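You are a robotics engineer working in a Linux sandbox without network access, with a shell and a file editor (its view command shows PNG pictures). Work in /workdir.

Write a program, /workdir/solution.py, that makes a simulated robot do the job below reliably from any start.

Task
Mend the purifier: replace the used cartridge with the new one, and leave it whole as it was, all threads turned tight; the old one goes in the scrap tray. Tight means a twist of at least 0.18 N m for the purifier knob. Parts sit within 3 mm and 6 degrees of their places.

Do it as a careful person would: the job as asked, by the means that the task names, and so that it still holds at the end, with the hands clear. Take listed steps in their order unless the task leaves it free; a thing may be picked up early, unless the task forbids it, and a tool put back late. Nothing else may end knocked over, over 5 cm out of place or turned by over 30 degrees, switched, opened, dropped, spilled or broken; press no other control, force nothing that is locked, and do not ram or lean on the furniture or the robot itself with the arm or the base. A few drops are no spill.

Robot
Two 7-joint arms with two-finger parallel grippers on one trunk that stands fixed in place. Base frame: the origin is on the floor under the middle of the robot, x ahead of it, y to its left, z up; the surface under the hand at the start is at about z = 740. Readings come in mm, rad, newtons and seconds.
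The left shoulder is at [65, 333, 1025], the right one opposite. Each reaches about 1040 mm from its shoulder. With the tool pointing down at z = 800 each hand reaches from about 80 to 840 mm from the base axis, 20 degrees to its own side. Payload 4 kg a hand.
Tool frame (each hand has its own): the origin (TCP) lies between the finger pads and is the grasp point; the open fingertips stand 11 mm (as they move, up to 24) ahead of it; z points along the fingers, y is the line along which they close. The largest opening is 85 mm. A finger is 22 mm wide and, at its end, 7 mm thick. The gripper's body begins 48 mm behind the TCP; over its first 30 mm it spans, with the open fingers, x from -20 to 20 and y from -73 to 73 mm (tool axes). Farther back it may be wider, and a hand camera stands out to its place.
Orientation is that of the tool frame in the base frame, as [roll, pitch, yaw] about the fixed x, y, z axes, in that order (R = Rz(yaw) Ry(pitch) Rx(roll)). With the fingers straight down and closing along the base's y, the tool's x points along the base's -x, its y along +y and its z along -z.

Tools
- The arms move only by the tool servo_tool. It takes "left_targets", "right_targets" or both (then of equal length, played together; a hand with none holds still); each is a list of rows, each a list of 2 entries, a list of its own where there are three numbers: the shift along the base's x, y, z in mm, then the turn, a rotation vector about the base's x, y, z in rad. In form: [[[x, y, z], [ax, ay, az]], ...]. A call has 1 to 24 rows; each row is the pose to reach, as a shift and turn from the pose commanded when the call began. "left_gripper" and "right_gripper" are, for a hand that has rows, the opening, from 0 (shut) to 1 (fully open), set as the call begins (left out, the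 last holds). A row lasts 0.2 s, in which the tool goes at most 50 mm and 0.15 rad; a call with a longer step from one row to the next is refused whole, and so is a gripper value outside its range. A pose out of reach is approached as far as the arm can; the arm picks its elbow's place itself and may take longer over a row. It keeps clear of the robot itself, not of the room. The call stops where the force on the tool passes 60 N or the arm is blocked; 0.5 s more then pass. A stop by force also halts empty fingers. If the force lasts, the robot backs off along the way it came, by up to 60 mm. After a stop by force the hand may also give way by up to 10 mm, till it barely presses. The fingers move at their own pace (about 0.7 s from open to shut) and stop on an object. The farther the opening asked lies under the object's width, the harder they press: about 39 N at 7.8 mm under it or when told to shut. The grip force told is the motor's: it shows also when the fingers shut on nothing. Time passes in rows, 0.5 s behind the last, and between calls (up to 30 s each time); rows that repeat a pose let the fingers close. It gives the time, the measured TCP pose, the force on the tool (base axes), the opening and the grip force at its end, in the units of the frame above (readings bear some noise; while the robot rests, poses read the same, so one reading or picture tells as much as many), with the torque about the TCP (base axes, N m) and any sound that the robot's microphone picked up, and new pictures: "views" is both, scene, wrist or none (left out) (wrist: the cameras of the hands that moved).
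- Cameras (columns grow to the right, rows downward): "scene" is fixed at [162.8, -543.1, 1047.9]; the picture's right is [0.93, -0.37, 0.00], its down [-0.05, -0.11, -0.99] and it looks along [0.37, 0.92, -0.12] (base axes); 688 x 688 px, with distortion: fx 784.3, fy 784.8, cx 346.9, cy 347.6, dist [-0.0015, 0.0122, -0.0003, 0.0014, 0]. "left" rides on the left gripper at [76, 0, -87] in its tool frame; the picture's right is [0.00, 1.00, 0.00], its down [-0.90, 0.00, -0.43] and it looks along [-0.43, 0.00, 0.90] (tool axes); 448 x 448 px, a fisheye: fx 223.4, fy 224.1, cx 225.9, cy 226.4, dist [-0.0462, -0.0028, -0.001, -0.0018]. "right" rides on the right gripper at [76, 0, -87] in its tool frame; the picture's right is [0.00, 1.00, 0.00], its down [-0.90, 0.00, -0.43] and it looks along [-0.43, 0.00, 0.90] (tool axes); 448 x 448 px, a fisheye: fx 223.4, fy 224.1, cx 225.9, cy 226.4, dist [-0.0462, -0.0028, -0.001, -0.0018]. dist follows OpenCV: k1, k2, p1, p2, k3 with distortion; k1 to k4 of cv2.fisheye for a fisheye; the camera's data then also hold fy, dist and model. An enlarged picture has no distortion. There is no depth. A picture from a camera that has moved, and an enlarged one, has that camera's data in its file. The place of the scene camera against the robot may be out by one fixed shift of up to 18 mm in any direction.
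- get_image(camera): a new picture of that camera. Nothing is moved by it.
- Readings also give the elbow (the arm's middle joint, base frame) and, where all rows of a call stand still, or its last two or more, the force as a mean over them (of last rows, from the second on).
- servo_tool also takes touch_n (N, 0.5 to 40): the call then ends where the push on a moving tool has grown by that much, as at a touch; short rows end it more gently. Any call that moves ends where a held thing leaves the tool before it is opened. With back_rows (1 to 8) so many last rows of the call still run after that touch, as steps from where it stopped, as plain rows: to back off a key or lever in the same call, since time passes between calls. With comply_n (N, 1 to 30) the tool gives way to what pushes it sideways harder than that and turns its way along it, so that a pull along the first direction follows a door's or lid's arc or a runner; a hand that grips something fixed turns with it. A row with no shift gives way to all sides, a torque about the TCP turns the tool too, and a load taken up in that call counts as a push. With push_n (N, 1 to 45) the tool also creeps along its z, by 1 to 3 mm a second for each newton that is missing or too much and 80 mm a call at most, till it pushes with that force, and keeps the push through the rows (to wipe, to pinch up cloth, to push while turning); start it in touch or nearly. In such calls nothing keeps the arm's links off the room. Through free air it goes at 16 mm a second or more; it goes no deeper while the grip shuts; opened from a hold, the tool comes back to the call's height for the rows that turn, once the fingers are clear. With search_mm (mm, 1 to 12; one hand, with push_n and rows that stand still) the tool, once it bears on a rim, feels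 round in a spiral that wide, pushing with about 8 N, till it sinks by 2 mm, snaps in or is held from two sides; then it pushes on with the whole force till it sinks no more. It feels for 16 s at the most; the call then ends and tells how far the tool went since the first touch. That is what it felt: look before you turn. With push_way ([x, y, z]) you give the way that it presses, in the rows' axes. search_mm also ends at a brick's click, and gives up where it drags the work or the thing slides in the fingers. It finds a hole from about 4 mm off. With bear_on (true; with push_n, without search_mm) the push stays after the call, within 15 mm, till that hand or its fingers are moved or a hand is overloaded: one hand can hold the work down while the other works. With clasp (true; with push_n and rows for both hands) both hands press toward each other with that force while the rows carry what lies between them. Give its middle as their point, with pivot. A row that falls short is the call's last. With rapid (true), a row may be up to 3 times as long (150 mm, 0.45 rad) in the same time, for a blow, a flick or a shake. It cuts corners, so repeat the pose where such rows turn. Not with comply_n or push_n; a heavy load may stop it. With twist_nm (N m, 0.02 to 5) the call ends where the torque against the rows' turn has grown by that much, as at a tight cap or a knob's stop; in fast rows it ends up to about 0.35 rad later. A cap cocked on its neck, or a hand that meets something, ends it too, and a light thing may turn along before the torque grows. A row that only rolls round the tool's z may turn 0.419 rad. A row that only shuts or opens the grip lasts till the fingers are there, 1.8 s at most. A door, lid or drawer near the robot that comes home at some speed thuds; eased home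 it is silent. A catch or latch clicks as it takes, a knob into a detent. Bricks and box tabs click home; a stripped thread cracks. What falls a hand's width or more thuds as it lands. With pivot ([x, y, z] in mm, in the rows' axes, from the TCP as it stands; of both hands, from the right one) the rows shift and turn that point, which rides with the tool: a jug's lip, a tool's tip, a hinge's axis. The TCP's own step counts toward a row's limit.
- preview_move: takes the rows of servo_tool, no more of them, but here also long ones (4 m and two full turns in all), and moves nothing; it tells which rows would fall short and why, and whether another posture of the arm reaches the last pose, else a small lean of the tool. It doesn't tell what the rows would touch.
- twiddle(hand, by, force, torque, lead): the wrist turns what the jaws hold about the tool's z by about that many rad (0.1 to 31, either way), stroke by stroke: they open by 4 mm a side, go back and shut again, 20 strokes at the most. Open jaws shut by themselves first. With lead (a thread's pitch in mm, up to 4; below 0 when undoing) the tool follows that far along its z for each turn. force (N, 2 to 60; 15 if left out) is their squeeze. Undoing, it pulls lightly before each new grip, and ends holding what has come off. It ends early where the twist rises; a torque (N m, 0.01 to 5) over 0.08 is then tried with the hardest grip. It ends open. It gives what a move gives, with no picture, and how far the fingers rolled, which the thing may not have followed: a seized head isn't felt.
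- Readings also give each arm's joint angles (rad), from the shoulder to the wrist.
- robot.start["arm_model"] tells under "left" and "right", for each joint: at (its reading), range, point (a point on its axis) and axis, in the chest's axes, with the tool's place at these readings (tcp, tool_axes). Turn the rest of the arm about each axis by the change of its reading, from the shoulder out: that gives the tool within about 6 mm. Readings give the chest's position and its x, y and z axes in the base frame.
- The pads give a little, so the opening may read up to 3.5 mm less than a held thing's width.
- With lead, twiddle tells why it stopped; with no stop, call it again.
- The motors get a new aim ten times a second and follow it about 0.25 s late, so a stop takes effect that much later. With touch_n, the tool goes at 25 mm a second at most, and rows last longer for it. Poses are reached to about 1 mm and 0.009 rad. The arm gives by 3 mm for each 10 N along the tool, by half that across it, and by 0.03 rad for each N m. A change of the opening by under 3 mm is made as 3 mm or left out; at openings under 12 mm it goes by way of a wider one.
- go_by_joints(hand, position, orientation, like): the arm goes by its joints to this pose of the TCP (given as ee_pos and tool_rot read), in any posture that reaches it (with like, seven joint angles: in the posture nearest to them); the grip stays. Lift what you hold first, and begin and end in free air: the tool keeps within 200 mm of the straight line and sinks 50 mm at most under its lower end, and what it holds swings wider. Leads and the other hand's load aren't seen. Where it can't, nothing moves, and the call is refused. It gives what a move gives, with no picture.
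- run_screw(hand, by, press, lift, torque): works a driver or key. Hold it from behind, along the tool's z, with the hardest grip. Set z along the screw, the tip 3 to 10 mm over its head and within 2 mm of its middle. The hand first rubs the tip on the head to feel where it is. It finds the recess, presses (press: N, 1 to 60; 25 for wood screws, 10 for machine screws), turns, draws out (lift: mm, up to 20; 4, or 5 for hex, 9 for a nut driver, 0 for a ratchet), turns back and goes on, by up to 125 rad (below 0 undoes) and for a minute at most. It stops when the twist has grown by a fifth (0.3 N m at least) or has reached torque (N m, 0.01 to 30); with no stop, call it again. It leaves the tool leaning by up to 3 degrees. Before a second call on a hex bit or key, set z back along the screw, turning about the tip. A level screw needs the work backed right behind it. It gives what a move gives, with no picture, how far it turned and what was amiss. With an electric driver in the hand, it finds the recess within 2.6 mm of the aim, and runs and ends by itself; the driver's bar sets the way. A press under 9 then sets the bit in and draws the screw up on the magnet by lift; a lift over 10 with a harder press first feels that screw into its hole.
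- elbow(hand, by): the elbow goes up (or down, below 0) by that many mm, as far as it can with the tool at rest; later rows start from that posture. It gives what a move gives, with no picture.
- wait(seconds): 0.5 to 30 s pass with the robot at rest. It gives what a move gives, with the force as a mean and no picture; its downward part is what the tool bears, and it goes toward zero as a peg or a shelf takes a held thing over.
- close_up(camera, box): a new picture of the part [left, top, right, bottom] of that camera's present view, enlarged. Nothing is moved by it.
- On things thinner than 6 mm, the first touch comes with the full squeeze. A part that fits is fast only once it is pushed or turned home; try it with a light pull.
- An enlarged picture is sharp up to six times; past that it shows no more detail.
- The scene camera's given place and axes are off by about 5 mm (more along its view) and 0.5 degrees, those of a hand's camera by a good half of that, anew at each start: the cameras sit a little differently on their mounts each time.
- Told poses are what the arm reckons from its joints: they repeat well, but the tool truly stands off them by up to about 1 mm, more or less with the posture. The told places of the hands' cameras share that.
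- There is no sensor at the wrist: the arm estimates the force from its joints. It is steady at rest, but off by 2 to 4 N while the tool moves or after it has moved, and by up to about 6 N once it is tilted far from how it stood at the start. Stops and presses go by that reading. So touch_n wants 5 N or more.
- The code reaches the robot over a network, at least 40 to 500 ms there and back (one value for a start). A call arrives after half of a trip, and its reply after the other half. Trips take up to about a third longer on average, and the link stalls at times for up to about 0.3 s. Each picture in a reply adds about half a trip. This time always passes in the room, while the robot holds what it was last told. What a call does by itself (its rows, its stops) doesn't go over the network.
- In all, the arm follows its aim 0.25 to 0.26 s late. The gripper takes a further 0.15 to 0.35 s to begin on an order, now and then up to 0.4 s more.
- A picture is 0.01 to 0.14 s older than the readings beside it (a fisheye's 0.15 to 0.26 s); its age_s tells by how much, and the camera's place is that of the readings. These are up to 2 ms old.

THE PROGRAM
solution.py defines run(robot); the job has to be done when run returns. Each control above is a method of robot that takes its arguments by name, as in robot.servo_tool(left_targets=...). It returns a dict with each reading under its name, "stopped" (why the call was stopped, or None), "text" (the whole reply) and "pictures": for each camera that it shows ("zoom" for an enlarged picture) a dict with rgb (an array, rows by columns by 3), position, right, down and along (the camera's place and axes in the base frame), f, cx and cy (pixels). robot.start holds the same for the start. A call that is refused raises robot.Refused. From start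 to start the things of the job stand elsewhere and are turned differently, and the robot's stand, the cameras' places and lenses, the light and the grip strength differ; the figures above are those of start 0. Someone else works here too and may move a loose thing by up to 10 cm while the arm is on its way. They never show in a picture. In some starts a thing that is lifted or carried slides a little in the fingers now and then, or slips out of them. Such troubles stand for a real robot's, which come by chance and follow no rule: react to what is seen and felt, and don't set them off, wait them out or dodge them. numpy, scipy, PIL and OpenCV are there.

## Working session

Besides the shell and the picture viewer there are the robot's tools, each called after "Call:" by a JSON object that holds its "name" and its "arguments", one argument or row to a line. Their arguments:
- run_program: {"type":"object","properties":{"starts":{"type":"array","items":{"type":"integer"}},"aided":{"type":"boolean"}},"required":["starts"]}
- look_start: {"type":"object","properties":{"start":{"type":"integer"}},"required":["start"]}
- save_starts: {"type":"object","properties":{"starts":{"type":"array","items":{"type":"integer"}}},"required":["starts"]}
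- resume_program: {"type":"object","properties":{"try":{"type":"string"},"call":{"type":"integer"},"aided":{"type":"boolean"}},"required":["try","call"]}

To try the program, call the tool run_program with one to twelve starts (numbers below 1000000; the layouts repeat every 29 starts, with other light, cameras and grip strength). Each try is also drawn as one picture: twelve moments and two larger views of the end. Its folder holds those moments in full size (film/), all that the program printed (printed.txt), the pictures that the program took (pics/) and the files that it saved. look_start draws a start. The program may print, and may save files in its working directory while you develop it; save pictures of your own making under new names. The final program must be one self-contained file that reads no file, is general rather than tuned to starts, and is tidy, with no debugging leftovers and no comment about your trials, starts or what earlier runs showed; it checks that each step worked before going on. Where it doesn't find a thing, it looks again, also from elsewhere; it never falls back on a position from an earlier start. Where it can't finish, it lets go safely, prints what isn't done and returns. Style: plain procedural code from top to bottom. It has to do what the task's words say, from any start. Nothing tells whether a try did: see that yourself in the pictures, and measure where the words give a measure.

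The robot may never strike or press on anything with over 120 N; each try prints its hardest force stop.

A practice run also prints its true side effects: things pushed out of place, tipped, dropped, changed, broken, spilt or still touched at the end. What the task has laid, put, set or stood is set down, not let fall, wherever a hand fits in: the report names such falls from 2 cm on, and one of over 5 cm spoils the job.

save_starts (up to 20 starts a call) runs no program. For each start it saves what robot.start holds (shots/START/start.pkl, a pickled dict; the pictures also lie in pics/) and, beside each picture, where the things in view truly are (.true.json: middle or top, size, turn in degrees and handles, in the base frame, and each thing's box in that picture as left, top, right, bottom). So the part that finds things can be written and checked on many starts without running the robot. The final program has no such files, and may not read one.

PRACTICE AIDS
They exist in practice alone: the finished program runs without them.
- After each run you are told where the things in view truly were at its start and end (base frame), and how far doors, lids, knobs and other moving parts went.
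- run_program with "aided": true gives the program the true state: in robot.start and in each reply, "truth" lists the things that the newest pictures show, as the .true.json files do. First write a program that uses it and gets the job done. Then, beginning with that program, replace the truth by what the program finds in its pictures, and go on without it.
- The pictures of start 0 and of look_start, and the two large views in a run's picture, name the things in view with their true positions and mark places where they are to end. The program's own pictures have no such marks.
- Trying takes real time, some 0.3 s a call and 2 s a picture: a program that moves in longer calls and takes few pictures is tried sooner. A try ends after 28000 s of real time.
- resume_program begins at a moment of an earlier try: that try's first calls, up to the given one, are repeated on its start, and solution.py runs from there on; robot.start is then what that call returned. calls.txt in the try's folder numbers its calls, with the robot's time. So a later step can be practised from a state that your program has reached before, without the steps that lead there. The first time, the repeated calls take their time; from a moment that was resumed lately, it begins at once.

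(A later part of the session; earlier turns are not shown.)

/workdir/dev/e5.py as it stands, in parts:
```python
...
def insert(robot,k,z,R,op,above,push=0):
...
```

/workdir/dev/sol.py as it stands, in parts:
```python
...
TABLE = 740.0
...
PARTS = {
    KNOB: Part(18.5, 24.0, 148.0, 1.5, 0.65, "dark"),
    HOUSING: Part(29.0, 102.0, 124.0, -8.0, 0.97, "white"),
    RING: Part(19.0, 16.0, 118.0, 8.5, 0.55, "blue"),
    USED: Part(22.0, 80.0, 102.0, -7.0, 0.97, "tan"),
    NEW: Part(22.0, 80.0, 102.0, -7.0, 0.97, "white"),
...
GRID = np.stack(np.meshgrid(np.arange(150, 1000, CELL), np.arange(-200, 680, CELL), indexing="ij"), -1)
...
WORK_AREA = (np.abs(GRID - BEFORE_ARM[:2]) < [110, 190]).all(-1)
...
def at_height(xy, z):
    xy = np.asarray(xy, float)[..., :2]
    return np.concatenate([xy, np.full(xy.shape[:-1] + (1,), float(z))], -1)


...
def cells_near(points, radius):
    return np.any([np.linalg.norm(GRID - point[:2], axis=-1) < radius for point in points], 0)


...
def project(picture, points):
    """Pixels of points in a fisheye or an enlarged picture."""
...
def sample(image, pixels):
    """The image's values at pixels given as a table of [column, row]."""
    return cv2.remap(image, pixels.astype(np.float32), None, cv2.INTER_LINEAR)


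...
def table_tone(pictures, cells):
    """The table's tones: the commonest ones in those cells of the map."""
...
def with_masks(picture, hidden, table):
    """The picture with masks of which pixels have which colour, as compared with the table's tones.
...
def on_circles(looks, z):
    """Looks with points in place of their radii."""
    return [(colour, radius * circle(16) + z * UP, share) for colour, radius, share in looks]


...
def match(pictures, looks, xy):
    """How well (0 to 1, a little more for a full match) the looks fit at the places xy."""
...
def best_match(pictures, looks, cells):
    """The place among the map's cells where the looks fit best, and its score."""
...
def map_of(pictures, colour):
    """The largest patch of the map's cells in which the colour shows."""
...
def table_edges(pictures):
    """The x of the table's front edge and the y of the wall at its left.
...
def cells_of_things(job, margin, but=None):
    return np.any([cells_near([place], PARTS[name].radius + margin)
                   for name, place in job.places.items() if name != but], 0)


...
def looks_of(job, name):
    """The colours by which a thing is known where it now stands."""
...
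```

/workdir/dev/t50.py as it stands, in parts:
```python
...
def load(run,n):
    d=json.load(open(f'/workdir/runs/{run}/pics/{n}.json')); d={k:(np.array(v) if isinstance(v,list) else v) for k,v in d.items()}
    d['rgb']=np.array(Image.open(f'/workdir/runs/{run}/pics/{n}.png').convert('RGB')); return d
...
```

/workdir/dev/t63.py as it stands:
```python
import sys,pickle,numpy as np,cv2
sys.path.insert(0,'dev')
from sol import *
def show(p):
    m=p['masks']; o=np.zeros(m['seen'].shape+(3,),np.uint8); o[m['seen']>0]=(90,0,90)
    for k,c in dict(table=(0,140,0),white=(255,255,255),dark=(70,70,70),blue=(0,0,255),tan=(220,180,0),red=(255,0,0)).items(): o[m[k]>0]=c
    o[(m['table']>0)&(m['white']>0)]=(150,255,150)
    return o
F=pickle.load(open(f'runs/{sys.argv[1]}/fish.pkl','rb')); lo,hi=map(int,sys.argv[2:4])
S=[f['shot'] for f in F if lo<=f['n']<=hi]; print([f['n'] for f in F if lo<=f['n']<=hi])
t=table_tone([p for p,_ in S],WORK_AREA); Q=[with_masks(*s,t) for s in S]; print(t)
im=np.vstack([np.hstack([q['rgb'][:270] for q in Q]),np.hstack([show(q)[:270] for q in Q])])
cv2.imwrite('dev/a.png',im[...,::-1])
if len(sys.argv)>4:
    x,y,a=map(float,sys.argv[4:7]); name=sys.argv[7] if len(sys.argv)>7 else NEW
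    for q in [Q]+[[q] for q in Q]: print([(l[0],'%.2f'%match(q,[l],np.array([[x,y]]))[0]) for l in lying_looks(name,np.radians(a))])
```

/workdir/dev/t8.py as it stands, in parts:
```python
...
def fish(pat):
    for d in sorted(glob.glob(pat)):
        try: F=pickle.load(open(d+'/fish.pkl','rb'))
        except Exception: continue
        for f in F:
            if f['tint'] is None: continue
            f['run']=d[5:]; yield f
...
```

View /workdir/runs/064_start230/film.png

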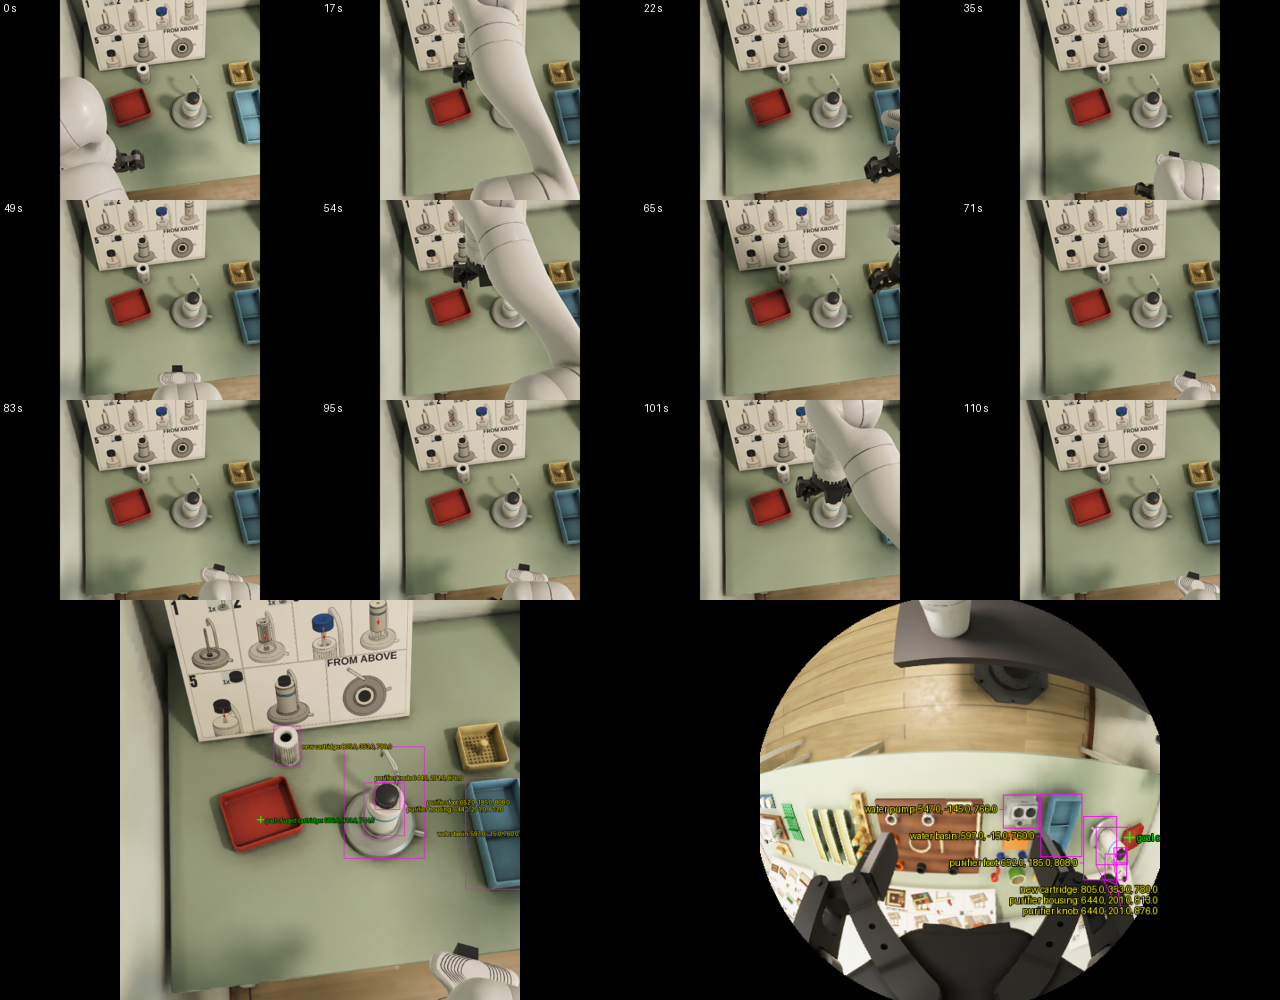

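```bash
cd /workdir; python3 dev/t63.py 064_start230 0 15; python3 - <<'E'
import cv2
im=cv2.imread('/workdir/dev/a.png'); print(im.shape)
h=im.shape[0]; import numpy as np
cv2.imwrite('/workdir/dev/a.png',np.vstack([im[:,:448*3],im[:,448*3:]]))
E
ls runs/049_start230 runs/049_start230/pics | head -30
```

```text
[5, 7, 9, 11, 13, 15]
[-1.0735355e-05 -9.5517792e-02  5.5367684e+00]
(540, 2688, 3)
runs/049_start230:
calls.txt
film
film.png
pics
printed.txt
solution.py

runs/049_start230/pics:
000_left.json
000_left.png
000_right.json
000_right.png
000_scene.json
000_scene.png
006_left.json
006_left.png
008_left.json
008_left.png
011_left.json
011_left.png
013_left.json
013_left.png
015_left.json
015_left.png
016_zoom.json
016_zoom.png
019_zoom.json
019_zoom.png
021_zoom.json
```

View /workdir/dev/a.png

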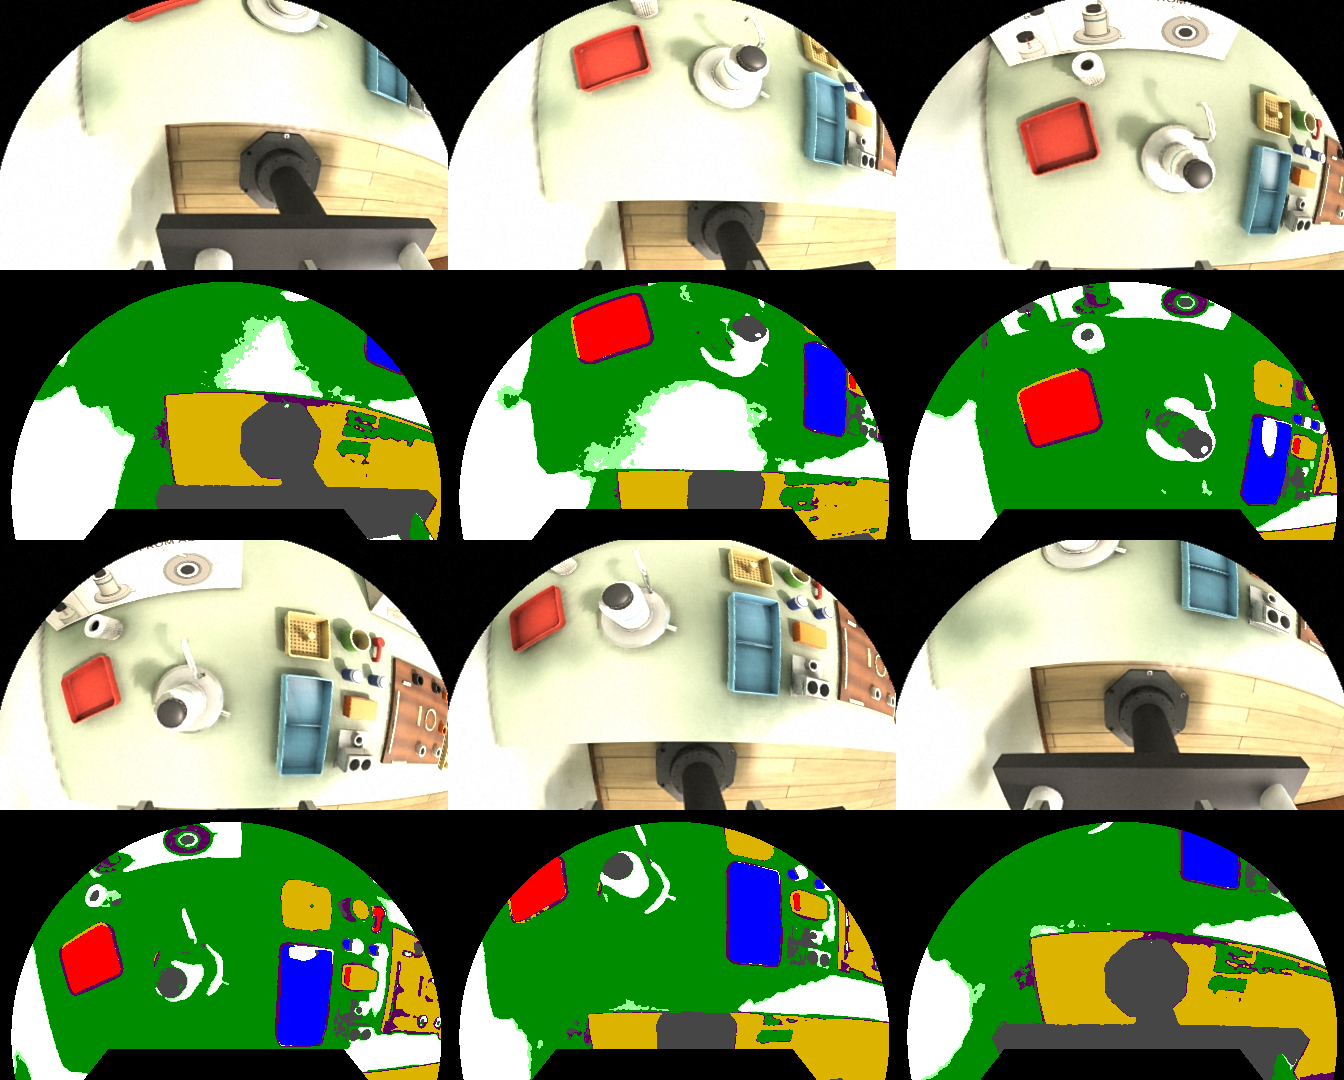

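```bash
cd /workdir; cat > dev/t71.py <<'E'
import sys,pickle,glob,numpy as np,cv2,re
sys.path.insert(0,'dev')
from sol import *
import matplotlib; matplotlib.use('Agg'); import matplotlib.pyplot as plt
seen=set(); rows=[]
for f in sorted(glob.glob('runs/*/fish.pkl'))[::-1]:
    st=f.split('start')[1].split('/')[0]
    if st in seen: continue
    try: F=pickle.load(open(f,'rb'))
    except Exception as e: continue
    S=[x['shot'] for x in F if x['n']<=16]
    if len(S)<4: continue
    seen.add(st)
    pts=at_height(GRID[WORK_AREA],TABLE)[None]
    rgb=np.concatenate([sample(cv2.GaussianBlur(p['rgb'],(0,0),1.0),project(p,pts))[0] for p,_ in S])
    t=table_tone([p for p,_ in S],WORK_AREA)
    rows.append((np.median(rgb[:,1]),st,f,t,np.mean(rgb.max(1)>=250)))
for r in sorted(rows,key=lambda r:r[0]): print(r[0],r[1],r[2],r[3].round(3),'%.2f'%r[4])
E
python3 dev/t71.py 2>&1 | tail -70
```

```text
Traceback (most recent call last):
  File "/workdir/dev/t71.py", line 4, in <module>
    import matplotlib; matplotlib.use('Agg'); import matplotlib.pyplot as plt
    ^^^^^^^^^^^^^^^^^
ModuleNotFoundError: No module named 'matplotlib'
```

```bash
cd /workdir; sed -i '/matplotlib/d' dev/t71.py; python3 dev/t71.py 2>&1 | tail -70; ls shots | wc -l; ls runs | wc -l
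```

```text
119.0 1078 runs/057_start1078/fish.pkl [-0.039 -0.237  4.894] 0.00
125.0 6 runs/014_start6/fish.pkl [-0.049 -0.206  4.826] 0.00
128.0 49 runs/040_start49/fish.pkl [ 0.011 -0.327  4.918] 0.00
129.0 16 runs/016_start16/fish.pkl [-3.00e-03 -2.45e-01  4.90e+00] 0.00
130.0 1003 runs/059_start1003/fish.pkl [-0.042 -0.177  4.871] 0.00
131.0 30 runs/043_start30/fish.pkl [-0.057 -0.22   4.891] 0.00
132.0 1049 runs/059_start1049/fish.pkl [ 0.024 -0.267  4.949] 0.00
136.0 1030 runs/061_start1030/fish.pkl [-0.082 -0.175  4.946] 0.00
138.0 1025 runs/059_start1025/fish.pkl [ 0.014 -0.239  4.956] 0.00
140.0 42 runs/018_start42/fish.pkl [-0.164 -0.164  4.965] 0.00
141.0 47 runs/040_start47/fish.pkl [-0.078 -0.173  4.985] 0.00
143.0 81 runs/040_start81/fish.pkl [-0.034 -0.238  4.949] 0.00
143.0 45 runs/017_start45/fish.pkl [-0.054 -0.205  4.99 ] 0.00
144.0 107 runs/044_start107/fish.pkl [-0.074 -0.167  5.056] 0.00
146.0 1039 runs/064_start1039/fish.pkl [-0.046 -0.137  5.012] 0.00
146.0 3 runs/014_start3/fish.pkl [-0.063 -0.208  5.05 ] 0.00
148.0 219 runs/059_start219/fish.pkl [-0.051 -0.181  5.038] 0.00
149.0 34 runs/021_start34/fish.pkl [-0.026 -0.237  5.076] 0.00
151.0 52 runs/039_start52/fish.pkl [-0.015 -0.224  5.013] 0.00
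152.0 111 runs/044_start111/fish.pkl [-0.018 -0.235  5.025] 0.00
152.0 0 runs/016_start0/fish.pkl [-0.02  -0.215  5.062] 0.00
153.0 1045 runs/064_start1045/fish.pkl [-0.055 -0.21   5.052] 0.00
154.0 101 runs/044_start101/fish.pkl [-0.047 -0.181  5.051] 0.00
154.0 41 runs/022_start41/fish.pkl [-0.026 -0.226  5.092] 0.00
156.0 102 runs/044_start102/fish.pkl [-0.06  -0.179  5.082] 0.00
158.0 31 runs/017_start31/fish.pkl [ 5.00e-03 -2.68e-01  5.08e+00] 0.00
159.0 1044 runs/061_start1044/fish.pkl [-0.031 -0.229  5.094] 0.00
162.0 1052 runs/061_start1052/fish.pkl [-0.053 -0.17   5.103] 0.00
162.0 1047 runs/061_start1047/fish.pkl [-0.035 -0.183  5.142] 0.01
164.0 103 runs/044_start103/fish.pkl [-0.068 -0.195  5.135] 0.00
164.0 44 runs/022_start44/fish.pkl [-0.071 -0.189  5.11 ] 0.01
165.0 106 runs/044_start106/fish.pkl [-0.007 -0.226  5.111] 0.00
167.0 53 runs/039_start53/fish.pkl [-0.058 -0.244  5.098] 0.01
168.0 1043 runs/064_start1043/fish.pkl [-0.039 -0.143  5.138] 0.00
168.0 39 runs/026_start39/fish.pkl [-0.079 -0.091  5.144] 0.00
169.0 33 runs/021_start33/fish.pkl [-0.065 -0.168  5.132] 0.00
170.0 105 runs/044_start105/fish.pkl [-0.036 -0.203  5.16 ] 0.00
171.0 57 runs/039_start57/fish.pkl [-0.064 -0.136  5.168] 0.00
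172.0 1046 runs/064_start1046/fish.pkl [-0.041 -0.248  5.14 ] 0.00
172.0 27 runs/014_start27/fish.pkl [-0.052 -0.203  5.112] 0.00
173.0 1038 runs/064_start1038/fish.pkl [-0.112 -0.157  5.127] 0.00
174.0 112 runs/044_start112/fish.pkl [-0.055 -0.149  5.155] 0.00
175.0 110 runs/044_start110/fish.pkl [-0.069 -0.199  5.133] 0.00
177.0 109 runs/044_start109/fish.pkl [-0.056 -0.185  5.18 ] 0.00
177.0 54 runs/039_start54/fish.pkl [-0.027 -0.199  5.17 ] 0.01
177.0 4 runs/014_start4/fish.pkl [-0.067 -0.193  5.173] 0.00
178.0 37 runs/021_start37/fish.pkl [-0.133 -0.154  5.172] 0.00
180.0 211 runs/064_start211/fish.pkl [-0.108 -0.137  5.193] 0.00
180.0 85 runs/040_start85/fish.pkl [-0.018 -0.165  5.178] 0.00
180.0 48 runs/040_start48/fish.pkl [-0.083 -0.172  5.209] 0.00
180.0 38 runs/038_start38/fish.pkl [-0.044 -0.201  5.219] 0.02
182.0 1054 runs/061_start1054/fish.pkl [-0.047 -0.2    5.19 ] 0.00
183.0 75 runs/040_start75/fish.pkl [-0.008 -0.191  5.205] 0.00
185.0 108 runs/044_start108/fish.pkl [-0.052 -0.128  5.208] 0.00
186.0 46 runs/039_start46/fish.pkl [-0.022 -0.225  5.203] 0.00
188.0 1032 runs/063_start1032/fish.pkl [-0.159 -0.141  5.191] 0.00
188.0 51 runs/040_start51/fish.pkl [-0.011 -0.213  5.241] 0.00
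191.0 104 runs/044_start104/fish.pkl [-0.072 -0.091  5.251] 0.00
191.0 36 runs/039_start36/fish.pkl [-0.066 -0.151  5.226] 0.00
193.0 1010 runs/059_start1010/fish.pkl [-0.064 -0.168  5.249] 0.01
195.0 1048 runs/064_start1048/fish.pkl [-0.018 -0.216  5.264] 0.00
195.0 40 runs/040_start40/fish.pkl [-0.055 -0.174  5.249] 0.00
196.0 50 runs/039_start50/fish.pkl [-0.033 -0.172  5.255] 0.00
203.0 56 runs/039_start56/fish.pkl [-0.026 -0.102  5.308] 0.00
204.0 43 runs/040_start43/fish.pkl [-0.024 -0.204  5.304] 0.01
205.0 1009 runs/058_start1009/fish.pkl [-0.061 -0.185  5.291] 0.01
208.0 55 runs/040_start55/fish.pkl [-0.082 -0.182  5.309] 0.01
230.0 210 runs/059_start210/fish.pkl [-0.037 -0.107  5.43 ] 0.09
254.0 230 runs/064_start230/fish.pkl [-0.    -0.096  5.537] 0.75
109
191
```

```bash
cd /workdir; cat > dev/t72.py <<'E'
import sys,pickle,glob,numpy as np,cv2,re
sys.path.insert(0,'dev')
from sol import *
F=pickle.load(open(f'runs/{sys.argv[1]}/fish.pkl','rb'))
S=[x['shot'] for x in F if x['n']<=int(sys.argv[2])]
P=[(450,300),(500,400),(550,300),(560,100),(720,300),(750,120),(500,520),(780,480)]
for p,h in S:
    im=cv2.GaussianBlur(p['rgb'],(0,0),2.0)
    pts=at_height(np.array(P,float),TABLE)[None]; px=project(p,pts)
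    v=sample(im,px)[0]
    print(p['position'].round(), p['rgb'].mean().round(), ' | '.join('%3d %3d %3d'%tuple(a) if (q[1]<235 and np.hypot(q[0]-224,q[1]-224)<215) else '           ' for a,q in zip(v,px[0])))
E
python3 dev/t72.py 064_start230 60;  python3 dev/t72.py 059_start210 30; python3 dev/t72.py 064_start1048 30
```

```text
[ 461.  300. 1130.] 138.0 254 254 246 | 255 254 230 | 254 254 234 | 237 246 200 |             |             | 223 233 187 |            
[ 536.  300. 1146.] 144.0 255 255 254 | 254 254 241 | 254 254 246 | 251 254 213 | 231 235 189 | 251 251 218 | 255 255 225 |            
[ 696.  301. 1147.] 143.0             | 254 254 221 | 254 254 228 | 236 241 200 | 205 209 167 | 235 238 194 | 246 252 208 | 212 217 173
[ 695.  129. 1147.] 142.0             | 254 254 225 | 254 255 231 | 238 245 200 | 214 219 175 | 242 247 200 | 253 254 212 | 194 201 158
[ 536.  131. 1147.] 132.0 255 254 234 | 254 254 220 | 250 254 213 | 230 237 193 | 220 224 179 | 239 244 197 | 247 253 208 |            
[ 462.  130. 1130.] 129.0 250 254 213 | 196 208 166 | 254 254 220 | 232 240 195 |             |             | 215 224 179 |            
[ 491.  250. 1147.] 140.0 254 254 253 | 255 255 238 | 254 254 242 | 247 253 208 | 233 237 192 |             | 244 251 203 |            
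[ 651.  250. 1146.] 138.0 255 255 230 | 254 254 219 | 254 254 223 | 231 237 196 | 201 206 164 | 232 236 192 | 244 249 205 | 191 198 156
[ 650.   79. 1147.] 142.0 255 255 246 | 255 254 234 | 254 254 240 | 244 251 204 | 196 202 159 | 251 254 206 | 254 254 218 | 200 208 163
[ 491.   80. 1147.] 136.0 254 254 254 | 245 253 206 | 236 246 199 | 250 254 211 | 238 240 198 | 254 254 215 | 254 254 225 |            
[ 416.  208. 1012.] 141.0 255 255 255 | 253 255 219 | 254 254 254 | 253 254 215 |             |             | 213 225 179 |            
[ 379.  192. 1012.] 131.0 254 254 239 | 255 255 222 | 254 254 229 |             |             |             | 245 252 205 |            
[ 485.  374. 1147.] 148.0 255 254 255 | 254 254 248 | 255 254 253 | 252 254 214 | 238 241 198 | 214 213 187 | 255 254 228 |            
[ 646.  374. 1146.] 150.0 254 254 253 | 254 254 237 | 255 254 247 | 253 255 216 | 225 229 184 | 248 249 208 | 254 254 221 | 239 245 196
[ 644.  204. 1148.] 149.0 254 254 255 | 254 254 250 | 255 255 255 | 254 254 227 | 241 244 199 | 254 255 222 | 254 254 234 | 184 194 148
[ 485.  206. 1147.] 141.0 254 254 254 | 255 255 238 | 254 254 247 | 254 254 217 | 239 242 199 | 255 254 220 | 221 233 186 |            
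[ 395.  296. 1011.] 132.0 254 254 231 | 251 254 215 | 254 255 219 |             |             |             | 214 223 179 |            
[ 536.  300. 1147.] 147.0 255 255 255 | 254 254 248 | 254 255 253 | 254 254 219 | 240 243 200 | 253 253 223 | 254 254 232 |            
[ 695.  300. 1147.] 154.0             | 254 254 252 | 254 254 254 | 255 255 228 | 235 239 193 | 254 254 222 | 255 254 238 | 240 247 196
[ 696.  130. 1146.] 148.0             | 255 254 241 | 255 254 247 | 253 254 214 | 243 245 200 | 254 254 215 | 254 254 224 | 205 213 168
[ 535.  131. 1147.] 134.0 254 254 237 | 254 254 225 | 252 253 213 | 233 240 195 | 228 232 186 | 242 247 199 | 252 254 212 |            
[ 492.  251. 1146.] 143.0 255 254 255 | 254 254 249 | 254 254 253 | 254 254 218 | 241 244 202 |             | 253 255 214 |            
[ 651.  249. 1147.] 145.0 254 254 246 | 254 254 236 | 254 254 240 | 249 253 209 | 223 227 182 | 251 254 207 | 254 255 222 | 205 212 167
[ 650.   80. 1147.] 144.0 255 255 252 | 255 255 240 | 254 254 246 | 252 254 212 | 205 211 167 | 254 254 212 | 254 254 220 | 208 215 170
[ 490.   81. 1147.] 132.0 254 254 241 | 229 239 192 | 223 233 188 | 239 248 201 | 228 230 187 | 248 253 204 | 253 254 212 |            
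[ 396.  201. 1012.] 135.0 254 254 248 | 250 255 212 | 254 255 239 |             |             |             | 235 244 197 |            
[ 536.  301. 1146.] 129.0 229 237 215 | 224 233 209 | 225 233 210 |  65  65  60 | 215 224 199 | 197 205 179 | 219 228 201 | 176 150 126
[ 696.  299. 1147.] 134.0             | 224 233 208 | 227 234 211 | 251 252 250 | 218 227 201 | 198 207 179 | 219 228 200 | 155 158 132
[ 696.  130. 1146.] 126.0             | 221 231 205 | 222 230 206 | 231 230 226 | 216 225 198 | 195 204 175 | 214 224 195 | 145 148 122
[ 536.  131. 1148.] 127.0 241 252 226 | 238 249 221 | 237 246 220 | 227 226 216 | 233 242 214 | 208 218 188 | 233 243 213 |            
[ 550.  154. 1012.] 122.0             | 227 237 210 | 189 203 169 | 243 240 234 | 225 234 206 |             |             |            
[ 463.  300. 1129.] 112.0 205 208 171 | 176  60  43 | 186 186 146 | 172 181 140 |             |             | 150 157 119 |            
[ 537.  300. 1147.] 118.0 211 214 176 | 184  64  47 | 190 191 150 | 175 183 142 | 189 194 151 | 156 157 124 | 175 180 139 | 181 187 144
[ 696.  300. 1147.] 124.0             | 187  67  49 | 190 191 150 | 180 187 146 | 191 195 153 | 118 122  90 | 178 183 142 | 179 185 142
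[ 697.  130. 1146.] 118.0             | 188  61  44 | 188 189 149 | 173 182 141 | 189 195 152 | 123 128  94 | 180 183 143 | 162 169 128
[ 536.  130. 1147.] 109.0 204 207 169 | 183  60  43 | 180 181 141 | 166 175 135 | 186 191 149 | 148 143 117 | 173 176 137 |            
[ 463.  129. 1130.] 105.0 200 203 163 | 141  49  35 | 178 179 139 | 171 180 139 |             |             | 150 155 119 |            
[ 674.  104. 1011.] 111.0             |             |             | 175 183 142 | 140 148 109 | 118 122  91 |             | 161 167 127
```

```bash
cd /workdir; for f in dev/t65.py dev/t66.py dev/t67.py dev/t68.py dev/t70.py; do echo "== $f"; cat $f; done; nproc; cat runs/049_start230/printed.txt
```

```text
== dev/t65.py
import sys,pickle,numpy as np,cv2
sys.path.insert(0,'dev')
import sol063 as S
from sol063 import *
src=open('dev/sol063.py').read(); src=src[src.index('def with_masks'):src.index('def on_circles')]
def variant(line):
    g=dict(vars(S)); exec(src.replace("    off_hue =",line+"\n    off_hue ="),g); return g['with_masks']
def med(k,lo): return variant(f"    paleness = paleness - cv2.medianBlur((np.clip(paleness, {lo}, 0) * -100).astype(np.uint8), {k}) / -100")
V=dict(old=with_masks,m61=med(61,-0.5),m81=med(81,-0.5),m81b=med(81,-0.8))
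if __name__=='__main__':
    C=pickle.load(open('/tmp/lying.pkl','rb')); R=[]
    seen=set()
    for run,n,name,c,a,shots,places in C:
        if len(shots)>1: t=table_tone([p for p,_ in shots],WORK_AREA)
        else: t=table_tone([shots[0][0]],cells_near([c],100)&~cells_near([c],55))
        row=[]
        for v in V.values():
            Q=[v(*s,t) for s in shots]
            row.append(max(match(Q,lying_looks(name,a+d),c+lattice([-4,-2,0,2,4],[-4,-2,0,2,4])).max() for d in (-.1,0,.1)))
        R.append((run,n,name,len(shots)>1,c,row))
    np.set_printoptions(precision=2,suppress=True,linewidth=200)
    for name in (KNOB,RING,USED,NEW,HOUSING):
        for sv in (True,False):
            a=np.array([r[5] for r in R if r[2]==name and r[3]==sv])
            if len(a): print(name,'survey' if sv else 'near',len(a),'mean',a.mean(0),'below .7',(a<.7).sum(0))
    for r in R:
        if min(r[5])<0.7: print(*r[:5],np.array(r[5]))
== dev/t66.py
import sys,pickle,glob; sys.path.insert(0,'dev')
import sol as new, sol063 as old
from sol import *
for f in sorted(glob.glob('runs/*/fish.pkl')):
    try: F=pickle.load(open(f,'rb'))
    except Exception: continue
    S=[e for e in F[:6] if abs(e['tcp'][0][2]-1060)<3]
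    if len(S) not in (4,6) or S[0] is not F[0] or S[0].get('held'): continue
    S=[e['shot'] for e in S]; t=table_tone([p for p,_ in S],WORK_AREA); r=[]
    for m in (old,new):
        Q=[m.with_masks(*s,t) for s in S]
        try: fr,w=table_edges(Q)
        except Setback: fr,w=0,0
        r.append((fr,w,map_of(Q,'table')&(GRID[...,0]>=fr)&(GRID[...,1]<=w)))
    d=(r[0][2]&~r[1][2]).sum()
    if r[0][:2]!=r[1][:2] or d>250: print(f[5:-9],r[0][:2],r[1][:2],r[0][2].sum(),'lost',d,'gained',(r[1][2]&~r[0][2]).sum())
== dev/t67.py
import sys,pickle,glob; sys.path.insert(0,'dev')
import sol as new, sol063 as old
from sol import *
out=[]
for run in ('040_start40','044_start109','058_start230','059_start1025'):
    S=[e['shot'] for e in pickle.load(open(f'runs/{run}/fish.pkl','rb'))[:4]]; t=table_tone([p for p,_ in S],WORK_AREA)
    a,b=(map_of([m.with_masks(*s,t) for s in S],'table') for m in (old,new))
    im=sample(S[1][0]['rgb'],project(S[1][0],at_height(GRID,TABLE))).copy(); im[~a]//=2; im[a&~b]=(255,0,255); out.append(im[::-1,::-1])
cv2.imwrite('dev/a.png',np.hstack(out)[...,::-1])
== dev/t68.py
import sys,re,glob; sys.path.insert(0,'dev')
from sol import *
np.set_printoptions(precision=2,suppress=True,linewidth=200)
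R=[]
for f in sorted(glob.glob('runs/0[4-6]*/log.txt')):
    prev=None
    for l in open(f):
        m=re.match(r"\s*(\d+)\s+[\d.]+\s+(\w+) (\d+) .*?\[([^\]]*)\] \[([^\]]*)\] F .* j \[([^\]]*)\] el \[([^\]]*)\]",l)
        if not m: continue
        p,r,j,e=(np.array(eval(m[k])) for k in (4,5,6,7))
        job=SimpleNamespace(reading={'left_ee_pos':p,'left_tool_rot':r,'left_joint angles':j}); cur=(hand_pose(job),e,j)
        if prev and m[2]=='servo':
            c=cur[0]-prev[0]; c[3]=nearest_turn(c[3],0)
            R.append((f[5:-8],int(m[1]),prev[0],c,prev[1][1],e[1],j[1]))
        prev=cur
def report(k,kh=35,ky=0.5):
    rows=[]
    for f,n,p,c,e0,e1,j2 in R:
        d=1+np.maximum(c[1:3],0)@[ky,abs(np.sin(p[4]))]+np.abs(c[3:])@[kh,k]
        if e1>340: rows.append((e1-e0-d,f,n,p,c,e0,e1,j2))
    rows.sort(key=lambda r:-r[0]); print('k',k,kh,ky,len(rows))
    for r in rows[:7]: print('  %.0f'%r[0],*r[1:])
report(250); report(400)
print('-----')
def rep2(kx,ky,kz,kh,kl):
    for lo,hi in ((0,9),(-9,0)):
        rows=[]
        for f,n,p,c,e0,e1,j2 in R:
            d=1+np.maximum(c[:3]*[-1,1,1],0)@[kx,ky,kz+abs(np.sin(p[4]))]+np.abs(c[3:])@[kh,kl]
            if e1>320 and lo<j2<hi: rows.append((e1-e0-d,f,n,p,c,e0,e1,j2))
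        rows.sort(key=lambda r:-r[0]); print((kx,ky,kz,kh,kl),len(rows))
        for r in rows[:4]: print('  %.0f'%r[0],*r[1:])
rep2(0,.5,0,35,250); rep2(.5,.8,.4,35,300)
print([ (f,n,j2,e1) for f,n,p,c,e0,e1,j2 in R if j2<-0.03 and f[:3] in ('058','059')][:30])
== dev/t70.py
import sys,pickle,numpy as np,cv2
sys.path.insert(0,'dev')
from sol import *
from multiprocessing import Pool
np.set_printoptions(precision=2,suppress=True,linewidth=200)
C=[c for c in pickle.load(open('/tmp/lying.pkl','rb')) if len(c[5])>1]
seen=set(); D=[]
for c in C:
    k=(c[0],c[2],tuple((c[3]/20).round()))
    if k not in seen: seen.add(k); D.append(c)
def pics(shots):
    t=table_tone([p for p,_ in shots],WORK_AREA); return [with_masks(*s,t) for s in shots]
def one(c):
    run,n,name,xy,a,shots,places=c
    F=pickle.load(open(f'runs/{run}/fish.pkl','rb')); S=[e for e in F[:6] if abs(e['tcp'][0][2]-1060)<3]
    if len(S) not in (4,6) or S[0] is not F[0] or F[len(S)]['places'].keys()!={FOOT,NEW,TRAY} or n<20: return None
    P0=pics([e['shot'] for e in S]); fr,w=table_edges(P0); table=(GRID[...,0]>=fr)&(GRID[...,1]<=w)
    P=pics(shots); job=SimpleNamespace(places=F[len(S)]['places'])
    ground=(map_of(P0,'table')|cells_of_things(job,15)|map_of(P,'table'))&table
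    job.places={k:v for k,v in places.items() if k!=name}
    cells=ndimage.binary_erosion(ground,iterations=2)&~cells_of_things(job,0.6*PARTS[name].radius,but=TRAY)
    t=find_lying(P,name,cells&cells_near([xy],30)); f=find_lying(P,name,cells&cells_near([xy],300)&~cells_near([xy],70))
    f0=match(P0,lying_looks(name,f[1]),f[0][None])[0]; t0=match(P0,lying_looks(name,t[1]),t[0][None])[0]
    return run,n,name,xy,'true %.2f (first %.2f)'%(t[2],t0),'false %.2f (first %.2f)'%(f[2],f0),f[0][:2].round(),'<<<' if f[2]>t[2] else ''
if __name__=='__main__':
    cv2.setNumThreads(1)
    with Pool(2) as P:
        for r in P.map(one,D,1):
            if r: print(*r)
2
Setback: the housing doesn't show where it was
Setback: the used cartridge doesn't show where it was
Setback: the used cartridge doesn't show anywhere within reach
Setback: the used cartridge doesn't show anywhere within reach
Setback: the used cartridge doesn't show anywhere within reach
Setback: the housing doesn't show where it was
Setback: the used cartridge doesn't show where it was
Done: the new cartridge is in, the knob is tight and the used cartridge is in the tray.
```

```bash
cd /workdir; cp dev/sol.py dev/sol064.py; cat > dev/t73.py <<'E'
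# benchmark of the colour matching, also with synthetic over-exposure
import sys,pickle,glob,importlib,numpy as np,cv2
sys.path.insert(0,'dev')
from multiprocessing import Pool
from types import SimpleNamespace
np.set_printoptions(precision=2,suppress=True,linewidth=200)
import sol064 as O
TN={O.KNOB:'purifier knob',O.HOUSING:'purifier housing',O.RING:'seal ring',O.USED:'used cartridge',O.NEW:'new cartridge',O.FOOT:'purifier foot',O.TRAY:'scrap tray'}
def gained(shot,g): return (dict(shot[0],rgb=np.clip(shot[0]['rgb']*g,0,255).round().astype(np.uint8)),shot[1]) if g!=1 else shot
def load(run):
    F=pickle.load(open(f'runs/{run}/fish.pkl','rb')); S=[]
    for e in F[:6]:
        if abs(e['tcp'][0][2]-1060)<3: S.append(e)
        else: break
    return F,S
def truth_xy(e,name):
    t=e['truth'].get(TN[O.HOUSING if name==O.FOOT else name]); return None if t is None else np.array(t['centre'][:2],float)
def one(a):
    run,mod,level=a; M=importlib.import_module(mod); F,S=load(run)
    pts=O.at_height(O.GRID[O.WORK_AREA],O.TABLE)[None]
    G=np.median(np.concatenate([O.sample(e['shot'][0]['rgb'],O.project(e['shot'][0],pts))[0] for e in S[:4]])[:,1])
    g=1 if level==0 or G>225 else level/G
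    shots=[gained(e['shot'],g) for e in S]; t=M.table_tone([p for p,_ in shots],M.WORK_AREA); P=[M.with_masks(*s,t) for s in shots]
    try: fr,w=M.table_edges(P)
    except M.Setback: return run,dict(edge=(0,0),free=0,first={},looks=[])
    table=(M.GRID[...,0]>=fr)&(M.GRID[...,1]<=w); free=M.map_of(P,'table')&table
    job=SimpleNamespace(places={n:M.BEFORE_ARM+M.PARTS[n].height*M.UP for n in (M.FOOT,M.NEW,M.TRAY)},built=[M.USED,M.RING,M.HOUSING,M.KNOB],front=fr,wall=w)
    first={}
    for n in job.places:
        cells=table&M.cells_near([job.places[n]],350)
        if hasattr(M,'inland'): cells&=M.inland(job,n)
        xy,sc=M.best_match(P,M.looks_of(job,n),cells); tr=[truth_xy(e,n) for e in S]; tr=[x for x in tr if x is not None]
        if not tr:
            tr=[e['places'][n][:2] for e in F[len(S):] if n in e['places']][:1]
        first[n]=(sc,np.linalg.norm(xy-tr[0]))
    looks=[]
    for e in F[len(S):]:
        if abs(e['tcp'][0][2]-1060)<3 or M.FOOT not in e['places']: continue
        cam=e['shot'][0]['position']; job=SimpleNamespace(places=e['places'],built=e['built'])
        near=[n for n,p in e['places'].items() if np.linalg.norm(p[:2]-cam[:2])<8]
        bare=free&~M.cells_of_things(job,10); d=np.linalg.norm(M.GRID-cam[:2],axis=-1); nr=bare&(d<=np.sort(d[bare])[:2000].max())
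        s=gained(e['shot'],g); Q=[M.with_masks(*s,M.table_tone([s[0]],nr))]
        if near:
            n=min(near,key=lambda n:np.linalg.norm(e['places'][n][:2]-cam[:2]))
            if n not in (M.FOOT,M.TRAY):
                t=e['truth'].get(TN[n])
                if t is None or t['tilt']>10 or np.linalg.norm(np.array(t['centre'][:2])-cam[:2])>25: continue
            L=M.looks_of(job,n)
            if n==M.HOUSING: L+=M.on_circles([("not white",2.5,0.4)],job.places[n][2])
            xy,sc=M.best_match(Q,L,M.cells_near([cam],40))
            looks.append((n+(' '+e['built'][-1] if n==M.FOOT and e['built'] else ''),e['n'],sc,np.linalg.norm(xy-e['places'][n][:2])))
        elif e['held']:
            b=M.on_circles([("table",r,0.9) for r in np.arange(5,M.PARTS[e['held']].radius+12,8)],M.TABLE)
            looks.append(('bare',e['n'],M.match(Q,b,cam[None])[0]-0.5,0))
    return run,dict(edge=(fr,w),free=free.sum(),first=first,looks=looks)
def runs():
    seen={}; 
    for f in sorted(glob.glob('runs/0[4-6]*/fish.pkl')):
        run=f.split('/')[1]
        try: F,S=load(run)
        except Exception: continue
        if len(S) in (4,6) and len(F)>25 and 'truth' in F[0] and F[0]['truth'] and not F[0]['held']:
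            k=run.split('start')[1]; seen[k if k not in ('230','210') else run]=run
    return sorted(seen.values())
if __name__=='__main__':
    cv2.setNumThreads(1); R=runs(); mod=sys.argv[1]
    if len(sys.argv)>3: R=[r for r in R if any(k in r for k in sys.argv[3:])]
    import os
    if not os.path.exists('/tmp/base73.pkl'):
        with Pool(2) as P: pickle.dump(dict(P.map(one,[(r,'sol064',0) for r in runs()],1)),open('/tmp/base73.pkl','wb'))
    B=pickle.load(open('/tmp/base73.pkl','rb'))
    for level in map(int,sys.argv[2].split(',')):
        with Pool(2) as P: res=dict(P.map(one,[(r,mod,level) for r in R],1))
        pickle.dump(res,open(f'/tmp/res73_{mod}_{level}.pkl','wb'))
        edge=[(r,B[r]['edge'],v['edge']) for r,v in res.items() if abs(v['edge'][0]-B[r]['edge'][0])>20 or abs(v['edge'][1]-B[r]['edge'][1])>12]
        fb=[(r[4:],n[:4],round(s,2),int(d)) for r,v in res.items() for n,(s,d) in v['first'].items() if d>25 or s<(0.4 if n=='foot' else 0.75)]
        fr=np.array([v['free']/B[r]['free'] for r,v in res.items()])
        print(f'== {mod} level {level}: {len(res)} runs; free ratio pct',np.percentile(fr,[0,10,50,100]),'edge off',len(edge),'first bad',len(fb))
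        print('  edge',[(r[4:],tuple(map(int,a)),tuple(map(int,b))) for r,a,b in edge[:8]]); print('  first',fb[:12])
        K={}
        for r,v in res.items():
            for n,i,s,d in v['looks']: K.setdefault(n,[]).append((s,d,r,i))
        print('  '+'; '.join(f"{n}: {sum(s<0.4 or d>15 for s,d,_,_ in L)}/{len(L)} bad, p5 {np.percentile([l[0] for l in L],5):.2f}" for n,L in sorted(K.items())))
        if level==0 or len(R)<8: print('  bad',[(n,r,i,round(s,2),int(d)) for n,L in K.items() for s,d,r,i in L if s<0.4 or d>15][:25])
E
time python3 dev/t73.py sol064 0,235,260
```

```text
== sol064 level 0: 41 runs; free ratio pct [1. 1. 1. 1.] edge off 0 first bad 3
  edge []
  first [('start30', 'foot', np.float64(0.2), 121), ('start30', 'new ', np.float64(0.49), 16), ('start230', 'foot', np.float64(0.38), 7)]
  bare: 1/120 bad, p5 0.55; foot: 6/47 bad, p5 0.26; foot housing: 2/133 bad, p5 0.95; foot knob: 20/135 bad, p5 0.12; foot new cartridge: 2/88 bad, p5 0.68; foot seal ring: 4/113 bad, p5 1.04; foot used cartridge: 0/41 bad, p5 1.04; housing: 0/81 bad, p5 1.04; knob: 0/87 bad, p5 1.05; new cartridge: 0/46 bad, p5 1.04; scrap tray: 0/129 bad, p5 1.05; seal ring: 0/85 bad, p5 1.05; used cartridge: 0/54 bad, p5 1.05
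  bad [('foot knob', '044_start112', 69, np.float64(0.08), 38), ('foot knob', '044_start112', 132, np.float64(0.09), 45), ('foot knob', '058_start230', 427, np.float64(0.16), 46), ('foot knob', '058_start230', 445, np.float64(0.18), 42), ('foot knob', '058_start230', 493, np.float64(0.05), 39), ('foot knob', '058_start230', 592, np.float64(0.03), 29), ('foot knob', '059_start1010', 13, np.float64(1.04), 17), ('foot knob', '059_start1010', 97, np.float64(0.02), 17), ('foot knob', '059_start1010', 137, np.float64(0.02), 28), ('foot knob', '059_start1010', 177, np.float64(0.02), 34), ('foot knob', '064_start230', 26, np.float64(0.7), 40), ('foot knob', '064_start230', 28, np.float64(0.13), 29), ('foot knob', '064_start230', 39, np.float64(0.37), 39), ('foot knob', '064_start230', 59, np.float64(0.46), 34), ('foot knob', '064_start230', 61, np.float64(0.27), 33), ('foot knob', '064_start230', 72, np.float64(0.22), 36), ('foot knob', '064_start230', 83, np.float64(0.45), 39), ('foot knob', '064_start230', 85, np.float64(0.15), 33), ('foot knob', '064_start230', 96, np.float64(0.46), 37), ('foot knob', '064_start230', 98, np.float64(0.16), 29), ('bare', '040_start85', 193, np.float64(-0.5), 0), ('foot housing', '064_start1045', 152, np.float64(1.02), 28), ('foot housing', '064_start1045', 205, np.float64(1.02), 25), ('foot seal ring', '058_start230', 218, np.float64(0.0), 36), ('foot seal ring', '058_start230', 257, np.float64(0.0), 36)]
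== sol064 level 235: 41 runs; free ratio pct [0.21 0.56 0.92 1.  ] edge off 12 first bad 8
  edge [('start47', (393, 550), (452, 547)), ('start49', (312, 490), (519, 490)), ('start102', (316, 490), (459, 487)), ('start107', (315, 490), (445, 496)), ('start111', (315, 490), (385, 490)), ('start112', (315, 559), (375, 559)), ('start1049', (348, 490), (396, 490)), ('start219', (351, 493), (434, 493))]
  first [('start49', 'scra', np.float64(0.61), 29), ('start30', 'foot', np.float64(0.56), 247), ('start30', 'new ', np.float64(0.37), 18), ('start102', 'foot', np.float64(0.08), 211), ('start107', 'foot', np.float64(0.38), 6), ('start1045', 'new ', np.float64(0.25), 206), ('start1045', 'scra', np.float64(0.0), 451), ('start230', 'foot', np.float64(0.38), 7)]
  bare: 9/120 bad, p5 -0.13; foot: 7/47 bad, p5 0.29; foot housing: 10/133 bad, p5 0.88; foot knob: 20/135 bad, p5 0.13; foot new cartridge: 2/88 bad, p5 0.63; foot seal ring: 4/113 bad, p5 1.04; foot used cartridge: 0/41 bad, p5 1.04; housing: 1/81 bad, p5 1.02; knob: 2/87 bad, p5 1.04; new cartridge: 0/46 bad, p5 1.03; scrap tray: 0/129 bad, p5 1.05; seal ring: 0/85 bad, p5 1.05; used cartridge: 0/54 bad, p5 1.05
== sol064 level 260: 41 runs; free ratio pct [0.38 0.58 0.88 1.07] edge off 20 first bad 11
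  edge [('start43', (396, 610), (453, 610)), ('start47', (393, 550), (453, 559)), ('start49', (312, 490), (504, 484)), ('start75', (348, 496), (403, 502)), ('start30', (258, 487), (362, 490)), ('start102', (316, 490), (447, 496)), ('start105', (396, 547), (471, 550)), ('start107', (315, 490), (478, 496))]
  first [('start40', 'foot', np.float64(0.47), 182), ('start75', 'foot', np.float64(0.36), 5), ('start30', 'foot', np.float64(0.15), 237), ('start30', 'new ', np.float64(0.12), 143), ('start102', 'foot', np.float64(0.11), 419), ('start104', 'foot', np.float64(0.46), 188), ('start108', 'foot', np.float64(0.79), 243), ('start109', 'foot', np.float64(0.52), 448), ('start219', 'foot', np.float64(0.7), 244), ('start1043', 'foot', np.float64(0.5), 319), ('start230', 'foot', np.float64(0.38), 7)]
  bare: 29/120 bad, p5 -0.50; foot: 8/47 bad, p5 0.25; foot housing: 10/133 bad, p5 0.84; foot knob: 25/135 bad, p5 0.13; foot new cartridge: 3/88 bad, p5 0.64; foot seal ring: 4/113 bad, p5 0.97; foot used cartridge: 0/41 bad, p5 1.03; housing: 2/81 bad, p5 0.88; knob: 1/87 bad, p5 0.72; new cartridge: 0/46 bad, p5 0.93; scrap tray: 0/129 bad, p5 1.05; seal ring: 1/85 bad, p5 1.02; used cartridge: 0/54 bad, p5 1.05
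real	2m45.702s
user	5m16.360s
sys	0m5.240s
```

```bash
cd /workdir; grep -E 'SURVEY|raised' runs/043_start30/log.txt | cut -c1-400 | head; grep -E 'match' runs/043_start30/log.txt | head -5;  echo; cat runs/058_start230/printed.txt; python3 dev/t63.py 043_start30 0 13
```

```text
 12  455.7 SURVEY {'foot': array([420.69,  49.46, 762.  ]), 'scrap tray': array([519.37, 374.98, 770.  ]), 'knob': array([423.95, 193.41, 764.  ]), 'housing': array([549.26,   4.57, 842.  ]), 'seal ring': array([383.67, 297.2 , 756.  ]), 'used cartridge': array([519.39, 374.42, 824.  ]), 'new cartridge': array([563.8, 280.7, 820. ])} front 312.0 wall 493.0 spout 18 true {'foot': (array([433.,  46.
 21  462.2 locate raised Setback the new cartridge doesn't show where it was
 41  500.9 SURVEY {'foot': array([415.15,  52.91, 762.  ]), 'scrap tray': array([518.02, 377.14, 770.  ]), 'knob': array([422.16, 196.96, 764.  ]), 'housing': array([539.15,  42.46, 842.  ]), 'seal ring': array([383.87, 298.81, 756.  ]), 'used cartridge': array([520.01, 375.83, 824.  ]), 'new cartridge': array([563.8, 280.7, 820. ])} front 312.0 wall 493.0 spout 14 true {'foot': (array([433.,  46.
 50  507.7 locate raised Setback the new cartridge doesn't show where it was
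 70  540.5 SURVEY {'foot': array([420.66,  48.65, 762.  ]), 'scrap tray': array([519.18, 375.56, 770.  ]), 'knob': array([423.98, 195.31, 764.  ]), 'housing': array([555.3 ,  34.18, 842.  ]), 'seal ring': array([384.65, 297.99, 756.  ]), 'used cartridge': array([520.64, 374.49, 824.  ]), 'new cartridge': array([563.8, 280.7, 820. ])} front 312.0 wall 493.0 spout 18 true {'foot': (array([433.,  46.
 79  547.3 locate raised Setback the new cartridge doesn't show where it was
 12  455.7   match 4 not table table 5410 -> [420.69  49.46] 1.04
 12  455.7   match 4 red not red 5474 -> [519.37 374.98] 1.02
 12  455.7   match 4 dark ground 5651 -> [423.95 193.41] 1.03
 12  455.7   match 4 white ground 4519 -> [549.26   4.57] 1.00
 12  455.7   match 4 blue ground 4908 -> [383.67 297.2 ] 1.04

Setback: the used cartridge doesn't show where it was
Setback: the seal ring slipped out of the fingers
Setback: the seal ring slipped out of the fingers
Setback: the knob slipped out of the fingers
Setback: the knob doesn't show anywhere within reach
Setback: the knob doesn't show anywhere within reach
Setback: the knob doesn't show anywhere within reach
Done: the new cartridge is in, the knob is tight and the used cartridge is in the tray.
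no arm contact
[6, 8, 10, 12]
[-0.05522379 -0.21593216  4.9040904 ]
```

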